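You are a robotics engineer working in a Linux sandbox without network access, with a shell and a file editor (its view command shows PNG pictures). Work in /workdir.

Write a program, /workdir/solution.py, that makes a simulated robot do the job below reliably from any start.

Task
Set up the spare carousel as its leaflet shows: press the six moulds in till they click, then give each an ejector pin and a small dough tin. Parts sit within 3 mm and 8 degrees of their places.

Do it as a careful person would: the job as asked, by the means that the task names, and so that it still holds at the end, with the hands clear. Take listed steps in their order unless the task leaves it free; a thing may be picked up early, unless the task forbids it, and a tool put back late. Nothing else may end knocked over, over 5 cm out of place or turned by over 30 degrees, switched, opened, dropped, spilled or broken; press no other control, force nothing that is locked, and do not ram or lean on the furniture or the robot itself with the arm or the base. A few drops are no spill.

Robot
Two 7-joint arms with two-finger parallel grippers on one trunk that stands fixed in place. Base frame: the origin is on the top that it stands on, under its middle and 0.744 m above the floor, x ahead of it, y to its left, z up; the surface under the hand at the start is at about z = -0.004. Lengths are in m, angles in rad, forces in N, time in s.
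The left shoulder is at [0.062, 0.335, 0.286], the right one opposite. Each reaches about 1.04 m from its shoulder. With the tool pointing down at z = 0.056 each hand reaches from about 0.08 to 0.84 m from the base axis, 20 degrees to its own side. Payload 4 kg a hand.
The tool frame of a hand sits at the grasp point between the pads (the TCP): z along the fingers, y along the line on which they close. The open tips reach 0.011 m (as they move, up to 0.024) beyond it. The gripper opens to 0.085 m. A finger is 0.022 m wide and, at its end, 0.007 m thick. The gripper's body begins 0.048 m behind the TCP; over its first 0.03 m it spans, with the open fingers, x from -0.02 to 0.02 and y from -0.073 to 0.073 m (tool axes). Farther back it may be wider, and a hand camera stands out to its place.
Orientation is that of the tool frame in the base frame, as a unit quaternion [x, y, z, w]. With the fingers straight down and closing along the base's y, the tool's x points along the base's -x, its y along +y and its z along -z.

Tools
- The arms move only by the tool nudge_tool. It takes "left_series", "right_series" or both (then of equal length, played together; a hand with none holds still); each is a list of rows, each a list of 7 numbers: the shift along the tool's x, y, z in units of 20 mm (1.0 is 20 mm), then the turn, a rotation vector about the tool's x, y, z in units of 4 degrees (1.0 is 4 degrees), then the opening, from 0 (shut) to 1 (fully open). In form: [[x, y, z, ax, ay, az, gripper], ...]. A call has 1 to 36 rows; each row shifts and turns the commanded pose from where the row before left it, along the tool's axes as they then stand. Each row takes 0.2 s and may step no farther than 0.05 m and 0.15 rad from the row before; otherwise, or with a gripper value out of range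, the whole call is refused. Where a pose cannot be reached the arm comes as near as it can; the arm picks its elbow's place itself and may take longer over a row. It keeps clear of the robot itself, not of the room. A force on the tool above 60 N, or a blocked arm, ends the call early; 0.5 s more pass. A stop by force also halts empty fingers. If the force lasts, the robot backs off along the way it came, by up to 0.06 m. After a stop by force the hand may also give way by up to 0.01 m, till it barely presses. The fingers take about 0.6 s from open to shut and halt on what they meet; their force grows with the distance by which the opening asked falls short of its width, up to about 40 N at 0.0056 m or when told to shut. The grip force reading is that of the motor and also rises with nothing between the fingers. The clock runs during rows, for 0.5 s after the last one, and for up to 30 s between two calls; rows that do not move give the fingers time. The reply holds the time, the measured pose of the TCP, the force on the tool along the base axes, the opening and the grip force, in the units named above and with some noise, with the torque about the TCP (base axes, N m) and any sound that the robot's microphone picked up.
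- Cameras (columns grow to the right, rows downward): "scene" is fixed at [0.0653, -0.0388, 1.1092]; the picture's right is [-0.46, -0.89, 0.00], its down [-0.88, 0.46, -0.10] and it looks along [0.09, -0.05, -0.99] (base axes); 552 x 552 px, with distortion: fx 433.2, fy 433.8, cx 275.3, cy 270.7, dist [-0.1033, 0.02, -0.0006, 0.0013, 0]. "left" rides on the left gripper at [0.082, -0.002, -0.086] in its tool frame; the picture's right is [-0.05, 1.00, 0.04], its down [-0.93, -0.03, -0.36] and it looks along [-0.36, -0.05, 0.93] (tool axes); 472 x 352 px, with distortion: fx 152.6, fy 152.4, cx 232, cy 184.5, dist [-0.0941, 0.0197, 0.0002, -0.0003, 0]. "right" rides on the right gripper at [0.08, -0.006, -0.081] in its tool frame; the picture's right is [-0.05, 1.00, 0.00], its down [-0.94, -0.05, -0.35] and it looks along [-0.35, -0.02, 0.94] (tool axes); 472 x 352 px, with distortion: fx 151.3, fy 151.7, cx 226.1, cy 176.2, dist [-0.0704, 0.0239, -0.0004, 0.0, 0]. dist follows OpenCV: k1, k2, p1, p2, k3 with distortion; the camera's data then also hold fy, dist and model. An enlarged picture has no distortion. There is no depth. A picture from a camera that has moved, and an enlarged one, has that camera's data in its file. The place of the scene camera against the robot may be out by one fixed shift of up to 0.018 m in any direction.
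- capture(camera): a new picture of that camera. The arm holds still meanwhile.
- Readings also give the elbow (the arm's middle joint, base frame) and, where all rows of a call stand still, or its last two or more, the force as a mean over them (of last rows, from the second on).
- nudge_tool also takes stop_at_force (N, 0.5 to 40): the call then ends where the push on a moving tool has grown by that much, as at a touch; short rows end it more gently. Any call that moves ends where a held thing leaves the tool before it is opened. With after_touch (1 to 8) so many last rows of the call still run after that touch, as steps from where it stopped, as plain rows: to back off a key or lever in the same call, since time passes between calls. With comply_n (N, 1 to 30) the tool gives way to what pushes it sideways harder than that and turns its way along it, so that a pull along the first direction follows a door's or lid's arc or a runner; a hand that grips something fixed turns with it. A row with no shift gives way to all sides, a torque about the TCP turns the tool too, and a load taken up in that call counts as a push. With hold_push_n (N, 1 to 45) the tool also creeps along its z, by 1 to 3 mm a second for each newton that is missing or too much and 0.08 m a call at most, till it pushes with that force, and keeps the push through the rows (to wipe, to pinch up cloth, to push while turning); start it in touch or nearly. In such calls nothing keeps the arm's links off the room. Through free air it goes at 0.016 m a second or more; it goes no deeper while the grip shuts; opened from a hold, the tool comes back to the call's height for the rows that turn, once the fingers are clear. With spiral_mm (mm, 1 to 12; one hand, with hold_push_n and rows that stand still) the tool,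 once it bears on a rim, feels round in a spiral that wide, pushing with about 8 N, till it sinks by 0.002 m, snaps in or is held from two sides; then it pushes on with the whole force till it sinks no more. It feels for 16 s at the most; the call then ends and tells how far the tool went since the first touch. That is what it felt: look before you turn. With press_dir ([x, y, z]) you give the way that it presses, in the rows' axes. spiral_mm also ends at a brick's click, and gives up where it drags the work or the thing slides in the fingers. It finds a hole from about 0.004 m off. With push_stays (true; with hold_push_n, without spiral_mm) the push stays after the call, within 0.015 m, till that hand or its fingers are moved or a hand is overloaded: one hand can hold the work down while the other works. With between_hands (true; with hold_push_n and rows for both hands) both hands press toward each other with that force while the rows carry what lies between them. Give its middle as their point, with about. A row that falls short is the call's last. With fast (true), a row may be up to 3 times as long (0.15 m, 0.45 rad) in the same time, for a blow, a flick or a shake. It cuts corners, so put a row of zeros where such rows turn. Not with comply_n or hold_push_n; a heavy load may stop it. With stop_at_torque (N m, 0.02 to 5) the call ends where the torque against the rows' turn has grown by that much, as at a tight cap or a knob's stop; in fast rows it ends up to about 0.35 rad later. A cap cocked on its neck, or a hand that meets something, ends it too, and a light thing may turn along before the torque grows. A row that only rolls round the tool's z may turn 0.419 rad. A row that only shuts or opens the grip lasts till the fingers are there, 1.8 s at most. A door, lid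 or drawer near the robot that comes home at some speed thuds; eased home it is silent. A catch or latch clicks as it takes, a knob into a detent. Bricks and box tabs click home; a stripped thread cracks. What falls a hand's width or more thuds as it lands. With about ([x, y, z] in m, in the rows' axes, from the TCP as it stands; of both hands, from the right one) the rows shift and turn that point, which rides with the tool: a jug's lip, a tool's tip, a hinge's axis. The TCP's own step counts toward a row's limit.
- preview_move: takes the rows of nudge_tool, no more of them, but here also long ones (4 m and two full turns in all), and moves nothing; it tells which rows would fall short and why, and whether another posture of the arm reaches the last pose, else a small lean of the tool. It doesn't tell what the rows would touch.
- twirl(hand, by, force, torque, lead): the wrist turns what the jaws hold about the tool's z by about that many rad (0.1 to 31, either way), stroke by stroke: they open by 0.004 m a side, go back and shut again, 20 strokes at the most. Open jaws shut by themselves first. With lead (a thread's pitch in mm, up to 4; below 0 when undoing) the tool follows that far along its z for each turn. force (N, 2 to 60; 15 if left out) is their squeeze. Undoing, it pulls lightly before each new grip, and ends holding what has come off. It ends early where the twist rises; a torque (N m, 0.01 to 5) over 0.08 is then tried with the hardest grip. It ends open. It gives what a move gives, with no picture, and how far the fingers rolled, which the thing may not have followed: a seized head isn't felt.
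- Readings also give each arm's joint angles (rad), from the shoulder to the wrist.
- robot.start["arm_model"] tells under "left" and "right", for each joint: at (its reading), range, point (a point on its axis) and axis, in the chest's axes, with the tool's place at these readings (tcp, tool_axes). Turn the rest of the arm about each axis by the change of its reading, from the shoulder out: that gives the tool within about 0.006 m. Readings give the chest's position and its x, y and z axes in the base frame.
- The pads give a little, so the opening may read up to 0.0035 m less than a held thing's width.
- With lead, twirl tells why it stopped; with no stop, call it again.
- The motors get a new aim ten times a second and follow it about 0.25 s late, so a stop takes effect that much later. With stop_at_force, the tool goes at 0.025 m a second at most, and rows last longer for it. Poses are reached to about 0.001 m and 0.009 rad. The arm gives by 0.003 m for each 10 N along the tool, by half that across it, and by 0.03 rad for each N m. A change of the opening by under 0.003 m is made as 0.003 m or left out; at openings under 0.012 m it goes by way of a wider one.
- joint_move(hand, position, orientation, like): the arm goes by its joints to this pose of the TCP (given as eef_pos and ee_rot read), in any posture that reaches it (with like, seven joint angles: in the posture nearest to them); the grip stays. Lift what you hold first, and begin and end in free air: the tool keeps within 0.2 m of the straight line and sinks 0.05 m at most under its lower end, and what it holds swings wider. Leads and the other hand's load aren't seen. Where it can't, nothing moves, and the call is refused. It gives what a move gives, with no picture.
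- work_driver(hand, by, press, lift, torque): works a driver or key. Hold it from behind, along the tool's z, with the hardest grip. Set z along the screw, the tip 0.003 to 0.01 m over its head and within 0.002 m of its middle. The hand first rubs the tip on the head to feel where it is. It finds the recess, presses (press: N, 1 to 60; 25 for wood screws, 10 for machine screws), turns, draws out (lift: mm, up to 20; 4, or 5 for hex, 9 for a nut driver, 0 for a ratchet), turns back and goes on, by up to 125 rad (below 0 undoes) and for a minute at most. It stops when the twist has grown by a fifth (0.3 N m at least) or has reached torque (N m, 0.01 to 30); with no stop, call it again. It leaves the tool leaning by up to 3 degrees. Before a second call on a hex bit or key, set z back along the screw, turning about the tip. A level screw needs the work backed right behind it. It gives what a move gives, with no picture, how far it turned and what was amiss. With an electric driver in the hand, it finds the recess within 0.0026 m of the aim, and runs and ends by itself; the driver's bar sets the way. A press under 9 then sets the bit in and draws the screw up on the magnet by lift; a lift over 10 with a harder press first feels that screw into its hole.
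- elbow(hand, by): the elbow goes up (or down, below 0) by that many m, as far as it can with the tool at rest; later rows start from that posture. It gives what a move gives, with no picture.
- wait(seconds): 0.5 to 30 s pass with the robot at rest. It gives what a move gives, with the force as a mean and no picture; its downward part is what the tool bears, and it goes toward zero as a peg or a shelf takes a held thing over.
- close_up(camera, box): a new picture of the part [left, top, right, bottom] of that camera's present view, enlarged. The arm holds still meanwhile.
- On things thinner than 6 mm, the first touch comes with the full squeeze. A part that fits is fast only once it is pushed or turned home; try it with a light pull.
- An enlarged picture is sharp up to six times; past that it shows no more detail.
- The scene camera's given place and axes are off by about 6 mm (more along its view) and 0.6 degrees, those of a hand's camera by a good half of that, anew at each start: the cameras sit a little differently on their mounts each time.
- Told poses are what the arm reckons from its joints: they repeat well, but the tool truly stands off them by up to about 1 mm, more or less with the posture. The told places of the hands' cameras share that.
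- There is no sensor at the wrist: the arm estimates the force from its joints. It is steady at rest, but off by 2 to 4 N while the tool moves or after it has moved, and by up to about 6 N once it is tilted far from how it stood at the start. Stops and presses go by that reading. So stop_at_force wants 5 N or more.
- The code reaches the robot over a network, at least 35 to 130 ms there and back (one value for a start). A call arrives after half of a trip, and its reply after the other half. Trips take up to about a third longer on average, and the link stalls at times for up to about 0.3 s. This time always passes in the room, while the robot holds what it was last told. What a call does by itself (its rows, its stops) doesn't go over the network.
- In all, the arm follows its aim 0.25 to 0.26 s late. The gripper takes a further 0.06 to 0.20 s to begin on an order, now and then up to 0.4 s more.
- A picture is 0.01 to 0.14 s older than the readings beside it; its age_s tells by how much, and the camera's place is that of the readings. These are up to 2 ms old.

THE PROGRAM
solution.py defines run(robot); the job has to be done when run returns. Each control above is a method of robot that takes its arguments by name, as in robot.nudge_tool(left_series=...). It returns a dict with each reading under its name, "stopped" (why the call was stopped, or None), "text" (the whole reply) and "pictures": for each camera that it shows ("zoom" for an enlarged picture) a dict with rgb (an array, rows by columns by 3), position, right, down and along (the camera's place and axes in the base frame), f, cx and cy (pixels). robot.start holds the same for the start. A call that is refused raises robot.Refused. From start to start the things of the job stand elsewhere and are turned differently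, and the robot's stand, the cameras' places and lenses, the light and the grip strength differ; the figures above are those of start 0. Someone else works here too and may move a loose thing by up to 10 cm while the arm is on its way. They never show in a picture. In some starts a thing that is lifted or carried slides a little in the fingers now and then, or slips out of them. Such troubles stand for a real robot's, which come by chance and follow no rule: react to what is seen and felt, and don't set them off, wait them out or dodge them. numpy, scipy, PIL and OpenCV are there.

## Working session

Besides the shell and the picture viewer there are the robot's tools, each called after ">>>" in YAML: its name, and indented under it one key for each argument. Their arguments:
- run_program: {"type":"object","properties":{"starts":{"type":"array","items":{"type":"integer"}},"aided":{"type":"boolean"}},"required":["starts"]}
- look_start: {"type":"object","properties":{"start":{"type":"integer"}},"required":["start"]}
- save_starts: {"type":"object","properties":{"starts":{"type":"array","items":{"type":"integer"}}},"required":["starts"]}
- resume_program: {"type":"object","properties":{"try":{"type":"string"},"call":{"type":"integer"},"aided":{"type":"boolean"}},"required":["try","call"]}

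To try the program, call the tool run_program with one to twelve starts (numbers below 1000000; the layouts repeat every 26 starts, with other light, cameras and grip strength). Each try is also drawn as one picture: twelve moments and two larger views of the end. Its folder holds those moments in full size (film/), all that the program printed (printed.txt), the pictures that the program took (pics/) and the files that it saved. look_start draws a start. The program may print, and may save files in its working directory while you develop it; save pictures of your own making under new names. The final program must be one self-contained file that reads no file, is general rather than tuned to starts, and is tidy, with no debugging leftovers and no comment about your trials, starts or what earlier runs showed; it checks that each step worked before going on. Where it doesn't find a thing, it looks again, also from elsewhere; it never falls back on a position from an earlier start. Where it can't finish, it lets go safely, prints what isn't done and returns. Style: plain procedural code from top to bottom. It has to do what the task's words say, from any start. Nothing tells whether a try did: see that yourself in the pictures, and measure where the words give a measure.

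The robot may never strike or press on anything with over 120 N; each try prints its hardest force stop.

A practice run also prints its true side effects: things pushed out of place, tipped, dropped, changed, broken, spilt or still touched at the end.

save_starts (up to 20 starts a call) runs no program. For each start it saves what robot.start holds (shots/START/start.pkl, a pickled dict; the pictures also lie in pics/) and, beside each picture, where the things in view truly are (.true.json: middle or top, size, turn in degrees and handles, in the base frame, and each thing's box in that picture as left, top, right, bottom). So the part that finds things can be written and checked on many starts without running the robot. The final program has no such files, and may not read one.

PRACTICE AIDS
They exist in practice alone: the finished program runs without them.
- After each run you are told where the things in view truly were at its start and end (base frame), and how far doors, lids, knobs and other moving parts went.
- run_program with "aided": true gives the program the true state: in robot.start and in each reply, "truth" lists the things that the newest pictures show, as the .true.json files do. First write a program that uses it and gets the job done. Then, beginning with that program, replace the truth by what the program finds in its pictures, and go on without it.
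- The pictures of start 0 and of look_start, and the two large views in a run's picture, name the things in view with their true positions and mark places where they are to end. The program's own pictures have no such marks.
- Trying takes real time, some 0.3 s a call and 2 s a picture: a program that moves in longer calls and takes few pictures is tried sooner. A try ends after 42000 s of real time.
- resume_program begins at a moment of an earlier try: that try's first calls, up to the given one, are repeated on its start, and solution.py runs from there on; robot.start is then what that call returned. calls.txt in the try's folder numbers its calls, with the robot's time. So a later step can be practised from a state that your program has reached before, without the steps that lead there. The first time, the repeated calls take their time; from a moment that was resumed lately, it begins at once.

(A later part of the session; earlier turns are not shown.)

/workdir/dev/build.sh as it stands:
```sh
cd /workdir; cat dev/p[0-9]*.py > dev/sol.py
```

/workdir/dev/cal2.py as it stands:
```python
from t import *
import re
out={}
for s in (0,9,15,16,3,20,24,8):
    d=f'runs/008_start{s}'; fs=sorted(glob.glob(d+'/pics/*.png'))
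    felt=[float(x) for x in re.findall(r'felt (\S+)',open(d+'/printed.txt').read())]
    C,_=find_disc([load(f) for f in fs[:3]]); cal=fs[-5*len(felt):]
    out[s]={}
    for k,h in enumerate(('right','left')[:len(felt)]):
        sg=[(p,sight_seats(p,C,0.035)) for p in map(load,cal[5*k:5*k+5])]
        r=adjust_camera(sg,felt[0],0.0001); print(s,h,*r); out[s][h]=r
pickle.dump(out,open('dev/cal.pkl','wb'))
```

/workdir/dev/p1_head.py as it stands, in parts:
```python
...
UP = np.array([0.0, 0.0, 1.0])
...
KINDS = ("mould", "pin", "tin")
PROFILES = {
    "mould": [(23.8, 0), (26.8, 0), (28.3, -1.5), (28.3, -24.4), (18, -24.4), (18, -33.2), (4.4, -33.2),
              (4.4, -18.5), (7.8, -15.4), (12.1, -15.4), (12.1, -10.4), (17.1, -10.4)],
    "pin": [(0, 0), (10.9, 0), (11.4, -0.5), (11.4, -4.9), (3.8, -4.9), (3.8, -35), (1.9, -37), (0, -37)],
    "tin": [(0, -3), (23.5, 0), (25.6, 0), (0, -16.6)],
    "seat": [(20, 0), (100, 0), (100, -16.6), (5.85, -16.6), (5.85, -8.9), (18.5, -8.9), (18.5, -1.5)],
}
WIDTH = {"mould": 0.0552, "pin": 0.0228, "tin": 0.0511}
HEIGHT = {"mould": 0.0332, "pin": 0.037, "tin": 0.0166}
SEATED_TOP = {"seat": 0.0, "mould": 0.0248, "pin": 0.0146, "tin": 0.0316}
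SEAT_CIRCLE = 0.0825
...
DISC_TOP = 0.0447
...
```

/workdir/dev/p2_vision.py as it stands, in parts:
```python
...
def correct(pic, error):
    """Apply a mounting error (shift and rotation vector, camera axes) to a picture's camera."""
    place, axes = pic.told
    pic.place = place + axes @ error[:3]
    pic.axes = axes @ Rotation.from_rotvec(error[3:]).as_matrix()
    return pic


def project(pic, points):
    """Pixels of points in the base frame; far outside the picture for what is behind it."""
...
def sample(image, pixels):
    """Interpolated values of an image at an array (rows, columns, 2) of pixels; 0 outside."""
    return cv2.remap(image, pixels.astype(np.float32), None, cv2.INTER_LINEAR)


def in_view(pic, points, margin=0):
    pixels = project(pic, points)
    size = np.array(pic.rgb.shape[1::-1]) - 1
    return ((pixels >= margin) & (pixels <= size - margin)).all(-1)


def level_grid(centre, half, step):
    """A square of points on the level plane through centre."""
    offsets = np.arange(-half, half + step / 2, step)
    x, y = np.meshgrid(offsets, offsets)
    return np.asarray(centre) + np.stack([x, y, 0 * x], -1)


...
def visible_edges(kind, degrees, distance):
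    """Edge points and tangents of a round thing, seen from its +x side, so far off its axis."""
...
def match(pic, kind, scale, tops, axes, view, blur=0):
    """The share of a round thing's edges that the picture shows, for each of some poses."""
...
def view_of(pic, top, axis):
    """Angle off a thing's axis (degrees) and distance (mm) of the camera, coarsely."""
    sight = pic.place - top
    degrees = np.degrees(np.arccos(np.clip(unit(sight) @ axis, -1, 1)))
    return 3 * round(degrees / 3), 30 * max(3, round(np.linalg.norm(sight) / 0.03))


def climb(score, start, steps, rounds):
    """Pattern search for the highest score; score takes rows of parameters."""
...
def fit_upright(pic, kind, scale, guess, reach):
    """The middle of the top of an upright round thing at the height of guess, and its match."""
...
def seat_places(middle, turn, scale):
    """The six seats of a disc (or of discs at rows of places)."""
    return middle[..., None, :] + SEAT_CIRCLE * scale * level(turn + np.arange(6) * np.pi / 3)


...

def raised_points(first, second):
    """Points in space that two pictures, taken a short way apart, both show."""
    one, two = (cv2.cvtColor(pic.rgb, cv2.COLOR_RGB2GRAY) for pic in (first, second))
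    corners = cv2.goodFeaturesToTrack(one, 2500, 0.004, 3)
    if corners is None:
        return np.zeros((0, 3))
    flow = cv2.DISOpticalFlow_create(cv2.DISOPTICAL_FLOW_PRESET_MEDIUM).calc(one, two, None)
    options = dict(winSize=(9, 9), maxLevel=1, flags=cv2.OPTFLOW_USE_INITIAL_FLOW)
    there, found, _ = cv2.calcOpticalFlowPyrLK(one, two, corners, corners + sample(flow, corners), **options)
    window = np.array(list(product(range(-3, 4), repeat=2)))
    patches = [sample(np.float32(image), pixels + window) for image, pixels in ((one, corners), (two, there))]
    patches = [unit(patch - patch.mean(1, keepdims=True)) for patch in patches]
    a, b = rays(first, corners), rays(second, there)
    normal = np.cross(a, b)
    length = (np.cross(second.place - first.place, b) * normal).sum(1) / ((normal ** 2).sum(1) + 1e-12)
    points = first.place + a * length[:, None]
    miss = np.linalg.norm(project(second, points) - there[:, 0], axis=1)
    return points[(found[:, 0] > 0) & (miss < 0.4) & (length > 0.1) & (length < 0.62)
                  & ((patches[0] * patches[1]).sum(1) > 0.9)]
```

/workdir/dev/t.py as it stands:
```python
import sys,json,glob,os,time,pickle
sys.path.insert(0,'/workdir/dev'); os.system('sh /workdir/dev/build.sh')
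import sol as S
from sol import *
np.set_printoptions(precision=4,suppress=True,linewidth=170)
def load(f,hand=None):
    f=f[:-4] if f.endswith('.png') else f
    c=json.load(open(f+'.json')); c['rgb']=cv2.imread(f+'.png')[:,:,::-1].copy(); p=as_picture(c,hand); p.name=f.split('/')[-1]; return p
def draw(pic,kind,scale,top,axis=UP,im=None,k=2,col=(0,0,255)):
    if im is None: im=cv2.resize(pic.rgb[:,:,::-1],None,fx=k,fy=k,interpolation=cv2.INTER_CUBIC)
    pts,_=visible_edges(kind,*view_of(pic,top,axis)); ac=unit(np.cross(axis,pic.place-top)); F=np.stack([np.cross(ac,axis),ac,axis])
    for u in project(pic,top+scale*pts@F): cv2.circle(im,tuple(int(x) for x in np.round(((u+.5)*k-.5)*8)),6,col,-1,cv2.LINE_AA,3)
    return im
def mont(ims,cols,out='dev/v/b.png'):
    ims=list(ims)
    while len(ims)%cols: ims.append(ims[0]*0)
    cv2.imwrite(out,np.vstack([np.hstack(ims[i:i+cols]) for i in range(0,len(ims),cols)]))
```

```bash
cd /workdir && sed -i 's/"seat": \[(20, 0).*/"seat": [(19.5, 0), (100, 0), (100, -16.2), (5.7, -16.2), (5.7, -8.7), (18.05, -8.7), (18.05, -1.45)],/' dev/p1_head.py && python3 dev/cal2.py && cat > dev/prof3.py <<'E'
from t import *
cal=pickle.load(open('dev/cal.pkl','rb'))
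R6='runs/006_start0/pics/';R3='runs/003_start0/pics/'
E0=cal[0]['right'][0]
sets={'mould':[(R6+'031_zoom',[.364,-.012,.0291]),(R6+'063_zoom',[.327,-.159,.0659]),(R6+'036_zoom',[.364,-.012,.1121]),(R6+'080_zoom',[.327,-.159,.0659])],
'pin':[(R6+'070_zoom',[.253,-.011,.033]),(R6+'075_zoom',[.253,-.011,.1337]),(R6+'080_zoom',[.3253,-.162,.1135]),(R6+'080_zoom',[.3253,-.162,.1135])],
'tin':[(R6+'087_zoom',[.37,-.502,.016]),(R6+'094_zoom',[.37,-.502,.113]),(R3+'012_zoom',[.26,-.472,.016]),(R6+'102_zoom',[.327,-.159,.0727])]}
sets={k:[(correct(load(f),E0),np.array(g),1) for f,g in L] for k,L in sets.items()}
sets['seat']=[]
for s in cal:
    fs=sorted(glob.glob(f'runs/008_start{s}/pics/*.png'))[-5*len(cal[s]):]
    e,m,t,sc,_=cal[s]['right']
    for k in (0,4): sets['seat'].append((correct(load(fs[k]),e),seat_places(m,t,sc)[(s+k)%6],sc))
shape={'mould':(lambda v:[(v[0],0),(v[1],0),(v[10],v[1]-v[10]),(v[10],v[2]),(17.6,v[2]),(17.6,-33),(v[3],-33),(v[3],v[4]),(v[5],v[6]),(v[7],v[6]),(v[7],v[8]),(v[9],v[8])],np.array([23.2,26.15,-24.5,4.3,-18,7.6,-15.1,11.8,-10.2,16.7,27.6])),
'pin':(lambda v:[(0,0),(v[0],0),(v[4],v[0]-v[4]),(v[4],v[1]),(v[2],v[1]),(v[2],v[3]),(v[5],-37),(0,-37)],[10.8,-4.9,3.8,-35,11.3,2]),
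'tin':(lambda v:[(0,-3),(v[0],0),(v[1],0),(0,-16.5)],[23.3,25.5]),
'seat':(lambda v:[(v[4],0),(100,0),(100,v[3]),(v[0],v[3]),(v[0],v[1]),(v[2],v[1]),(v[2],v[2]-v[4])],[5.7,-8.5,18.05,-16,19.5])}
ims=[]
def crop(p,kind,t,sc):
    im=draw(p,kind,sc,t,k=3); u=project(p,t-[0,0,.012*(kind=='pin')])*3; w=int(3*p.focal[0]*{'mould':.075,'pin':.05,'tin':.065,'seat':.055}[kind]/((t-p.place)@p.axes[:,2]))
    return cv2.resize(cv2.getRectSubPix(im,(w,w),tuple(u)),(360,360),interpolation=cv2.INTER_AREA)
for kind,L in sets.items():
    fn,v=shape[kind]; v=np.array(v); S.PROFILES[kind]=fn(v); visible_edges.cache_clear()
    tops=[fit_upright(p,kind,sc,g,0.006)[0] for p,g,sc in L]
    def tot(v):
        S.PROFILES[kind]=fn(v); visible_edges.cache_clear()
        return sum(match(p,kind,sc,t,UP,view_of(p,t,UP))[0] for (p,_,sc),t in zip(L,tops))
    for it,st in enumerate((.2,.2,.1,.05)):
        for i in range(len(v)):
            c=[v+np.eye(len(v))[i]*d*st for d in range(-4,5)]; v=c[int(np.argmax([tot(x) for x in c]))]
        tot(v)
        res=[climb(lambda r:match(p,kind,sc,r,UP,view_of(p,t,UP)),t,[.0003,.0003,0],4) for (p,_,sc),t in zip(L,tops)]
        tops=[r[0] for r in res]
    print(kind,np.round(S.PROFILES[kind],2).tolist()); print(res[:4])
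    ims+=[crop(p,kind,t,sc) for (p,_,sc),t in list(zip(L,tops))[:4]]
mont(ims,4)
E
python3 dev/prof3.py
```

```text
0 right [ 0.0034 -0.0003  0.0054 -0.0028 -0.001   0.0008] [ 0.3134 -0.2412  0.0405] 0.3470712846189496 1.0022944657381423 0.00010210801724230834
0 left [-0.001   0.0011 -0.0042  0.006   0.0022  0.0006] [ 0.3134 -0.24    0.0405] 0.3527872653735061 1.0002922634841518 7.416533813986437e-05
9 right [-0.0001 -0.0009 -0.0022 -0.0041  0.0019  0.0006] [0.3553 0.0366 0.0368] 0.33667493805651477 1.0024886473082597 0.00012169879173340448
9 left [-0.0004  0.0016 -0.0065 -0.0015 -0.0025 -0.0009] [0.3555 0.0362 0.0368] 0.3411171323830121 1.0022951521283108 0.00011621770479319435
15 right [-0.0025  0.0027  0.0017 -0.0016 -0.0014 -0.0009] [ 0.3126 -0.319   0.0408] 0.41634796844487215 1.089443427305564 9.497885741416301e-05
15 left [-0.0044  0.0011  0.0036  0.0034 -0.002   0.0005] [ 0.3121 -0.3186  0.0408] 0.41624653848915955 1.0924100844975027 0.0001257349285462006
16 right [-0.002  -0.0001  0.0038 -0.0048  0.0015  0.0001] [ 0.2095 -0.7089  0.0391] 0.3807462199149445 0.9570585652618844 0.00012278261664358525
3 right [ 0.0037  0.0008  0.0092  0.0003 -0.0054 -0.0029] [ 0.3986 -0.6604  0.047 ] 0.6348356456625928 1.0901918893027005 0.00014465144781566908
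20 right [-0.0023  0.0021  0.0057 -0.0014  0.0028  0.0015] [ 0.3273 -0.0532  0.0446] 0.3496060381752441 1.0977300332784043 9.95744114538899e-05
20 left [ 0.0035  0.002  -0.0054  0.002   0.      0.0015] [ 0.326  -0.0531  0.0446] 0.34539500333823164 1.098699739180304 0.00015740270301221188
24 right [-0.0009  0.      0.0042 -0.0043  0.0031  0.0023] [ 0.3204 -0.0564  0.0421] 0.7423748358604544 1.0402845287202527 0.00015862516557411943
24 left [ 0.0033 -0.0002 -0.0002  0.0004  0.0011  0.0001] [ 0.3201 -0.056   0.0421] 0.7359797158455679 1.039875289988579 0.00013137476249396214
8 right [ 0.0023 -0.0012  0.0073 -0.002   0.001   0.0009] [ 0.3454 -0.3261  0.0424] 0.5133860429183642 0.9564717303088728 9.828807637890513e-05
mould [[23.7, 0.0], [26.65, 0.0], [28.1, -1.45], [28.1, -23.95], [17.6, -23.95], [17.6, -33.0], [4.4, -33.0], [4.4, -18.2], [7.8, -15.3], [11.95, -15.3], [11.95, -9.8], [16.95, -9.8]]
[(array([ 0.3653, -0.0123,  0.0291]), np.float64(0.669481719669529)), (array([ 0.3277, -0.1596,  0.0659]), np.float64(0.6512045690257612)), (array([ 0.3671, -0.0118,  0.1121]), np.float64(0.5506816885110957)), (array([ 0.3277, -0.1597,  0.0659]), np.float64(0.5871996490231797))]
pin [[0.0, 0.0], [10.85, 0.0], [11.3, -0.45], [11.3, -4.9], [2.95, -4.9], [2.95, -35.75], [-0.2, -37.0], [0.0, -37.0]]
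[(array([ 0.2541, -0.0109,  0.033 ]), np.float64(0.5550077282939873)), (array([ 0.2537, -0.0108,  0.1337]), np.float64(0.4217320661346857)), (array([ 0.3256, -0.1616,  0.1135]), np.float64(0.47583286748959835)), (array([ 0.3256, -0.1616,  0.1135]), np.float64(0.47583286748959835))]
tin [[0.0, -3.0], [23.3, 0.0], [25.45, 0.0], [0.0, -16.5]]
[(array([ 0.3699, -0.5034,  0.016 ]), np.float64(0.5100698512608404)), (array([ 0.3723, -0.5036,  0.113 ]), np.float64(0.46050730302441034)), (array([ 0.2638, -0.4702,  0.016 ]), np.float64(0.4601180208706118)), (array([ 0.3271, -0.1613,  0.0727]), np.float64(0.543521754775809))]
seat [[18.45, 0.0], [100.0, 0.0], [100.0, -13.8], [5.45, -13.8], [5.45, -8.05], [18.4, -8.05], [18.4, -0.05]]
[(array([ 0.3905, -0.2128,  0.0405]), np.float64(0.7473361939708802)), (array([ 0.2989, -0.3228,  0.0405]), np.float64(0.7404099894351007)), (array([0.2776, 0.0097, 0.0368]), np.float64(0.7525672958770665)), (array([0.3709, 0.1172, 0.0368]), np.float64(0.7492610982184772))]
```

View /workdir/dev/v/b.png

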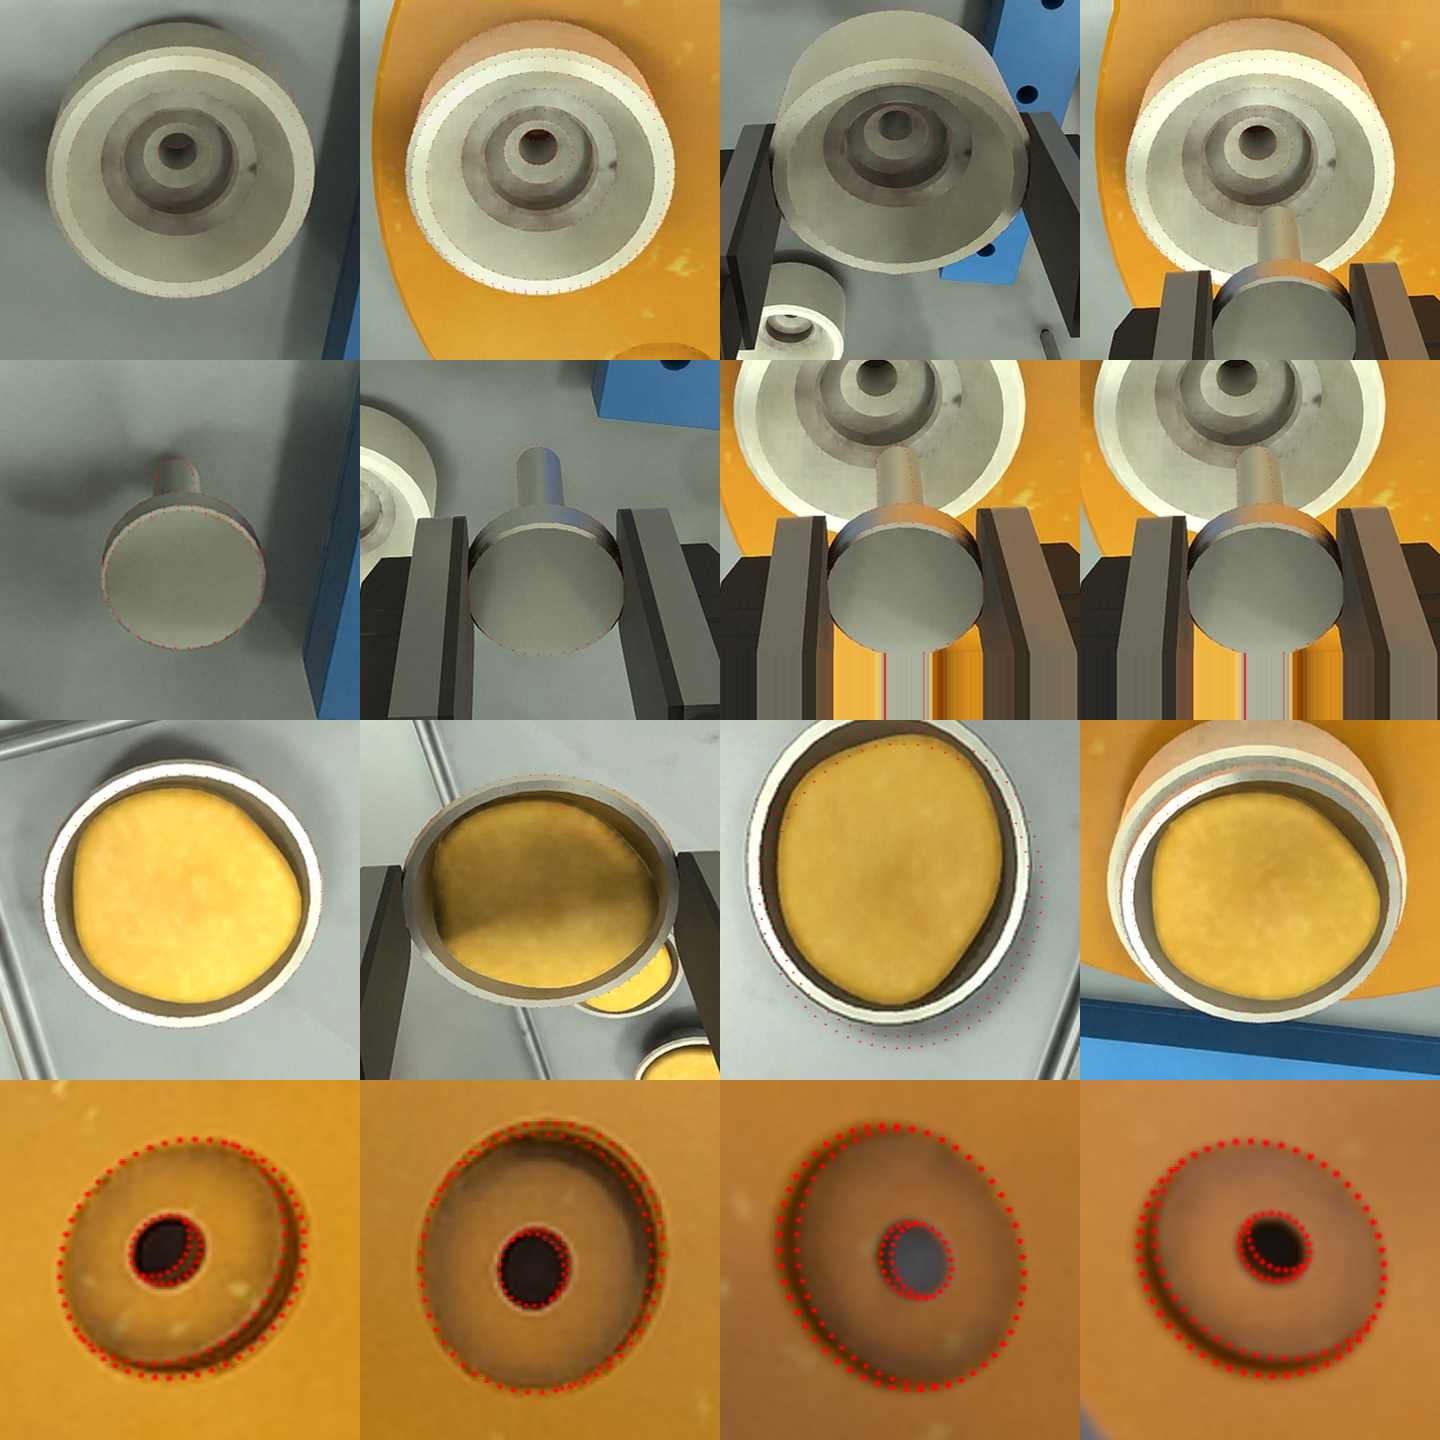

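```bash
cd /workdir && python3 - <<'E'
s=open('dev/p1_head.py').read()
a=s.index('PROFILES = {'); b=s.index('WIDTH =')
s=s[:a]+'''PROFILES = {
    "mould": [(23.7, 0), (26.65, 0), (28.1, -1.45), (28.1, -24), (17.6, -24), (17.6, -33.1), (4.4, -33.1),
              (4.4, -18.2), (7.8, -15.3), (11.95, -15.3), (11.95, -9.8), (16.95, -9.8)],
    "pin": [(0, 0), (10.85, 0), (11.3, -0.45), (11.3, -4.9), (3.8, -4.9), (3.8, -35), (1.9, -37), (0, -37)],
    "tin": [(0, -3), (23.3, 0), (25.45, 0), (0, -16.6)],
    "seat": [(18.45, 0), (100, 0), (100, -13.8), (5.45, -13.8), (5.45, -8.05), (18.4, -8.05)],
}
'''+s[b:]
s=s.replace('SEATED_TOP = {"seat": 0.0, "mould": 0.0248, "pin": 0.0146, "tin": 0.0316}','SEATED_TOP = {"seat": 0.0, "mould": 0.0253, "pin": 0.0152, "tin": 0.0322}')
open('dev/p1_head.py','w').write(s)
s=open('dev/p2_vision.py').read()
a=s.index('def raised_points')
s=s[:a]+'''def raised_points(pics, bench):
    """Points above the bench on which three pictures agree that were taken at one height."""
    def mean(image):
        return cv2.blur(image, (7, 7))

    def deviation(image):
        return np.sqrt(np.maximum(mean(image * image) - mean(image) ** 2, 0) + 1.0)

    eye, step = pics[0].place, 0.0025
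    grid = level_grid([*eye[:2], bench], 0.6, step)
    flats = [sample(np.float32(pic.rgb.mean(-1)), project(pic, grid)) for pic in pics]
    zooms = 1 + np.arange(-0.15, 1.3, 0.014) * np.linspace(1, 1.9, 104)
    scores = np.ones((len(zooms), *grid.shape[:2]), np.float32)
    first, first_mean, first_deviation = flats[0], mean(flats[0]), deviation(flats[0])
    for (index, zoom), (pic, flat) in product(enumerate(zooms), zip(pics[1:], flats[1:])):
        moved = cv2.warpAffine(flat, np.c_[np.eye(2), (pic.place - eye)[:2] * (zoom - 1) / step], flat.shape)
        likeness = (mean(first * moved) - first_mean * mean(moved)) / (first_deviation * deviation(moved))
        scores[index] = np.minimum(scores[index], likeness)
    best, peak = scores.argmax(0), scores.max(0)
    scores[abs(zooms[:, None, None] - zooms[best]) < 0.13] = -1
    inside = np.all([in_view(pic, grid, 12) for pic in pics], 0)
    sure = inside & (peak > 0.88) & (1 - scores.max(0) > 2.5 * (1 - peak) + 0.03) & (first_deviation > 3)
    points = eye + (grid[sure] - eye) / zooms[best[sure], None]
    return points[points[:, 2] > bench + 0.016]
'''
open('dev/p2_vision.py','w').write(s)
E
cat > dev/sv2.py <<'E'
from t import *
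cal=pickle.load(open('dev/cal.pkl','rb'))
def survey_pics(s):
    fs=sorted(glob.glob(f'runs/008_start{s}/pics/*.png'))[3:-5*len(cal[s])]; out=[]
    for i in range(0,len(fs),5):
        h='left' if 'left' in fs[i] else 'right'; e=cal[s].get(h,[np.zeros(6)])[0]
        a,z1,z2,b,c=[correct(load(f,h),e) for f in fs[i:i+5]]; out.append(([b,a,c],[z1,z2]))
    return out
def mosaic(s,st):
    C=cal[s]['right'][1]; g=level_grid([C[0],C[1]+.12,C[2]-.015],0.6,0.0025)
    im=np.zeros(g.shape,np.uint8);best=np.full(g.shape[:2],9.)
    for p in sum([x[1] for x in st],[]):
        w=np.linalg.norm((g-p.place)[...,:2],axis=-1)+9*~in_view(p,g); m=w<best; best[m]=w[m]; im[m]=sample(p.rgb,project(p,g))[m][:,::-1]
    return im,lambda q:tuple(int(x) for x in (q[:2]-g[0,0,:2])/0.0025)
if __name__=='__main__':
  ims=[];clouds={}
  for s in cal:
    st=survey_pics(s); _,C,_,sc,_=cal[s]['right']; tz=C[2]-DISC_TOP*sc; t0=time.time()
    clouds[s]=[raised_points(x[0],tz) for x in st]; P=np.vstack(clouds[s]); print(s,len(st),len(P),time.time()-t0)
    im,px=mosaic(s,st); cm=cv2.applyColorMap(np.uint8([range(256)]),cv2.COLORMAP_JET)[0]
    for q in P[np.argsort(P[:,2])]:
        cv2.circle(im,px(q),0,tuple(int(x) for x in cm[int(min(255,max(0,q[2]/.3*255)))]),-1)
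    ims.append(im)
  mont(ims,4); pickle.dump(clouds,open('dev/clouds.pkl','wb'))
E
python3 dev/sv2.py
```

```text
0 10 194314 15.332651376724243
9 9 167224 15.74858832359314
15 10 219694 14.76898980140686
16 6 103778 9.29356050491333
3 6 82512 9.410806894302368
20 9 154994 13.708226680755615
24 9 189245 14.805547714233398
8 9 166139 15.43707275390625
```

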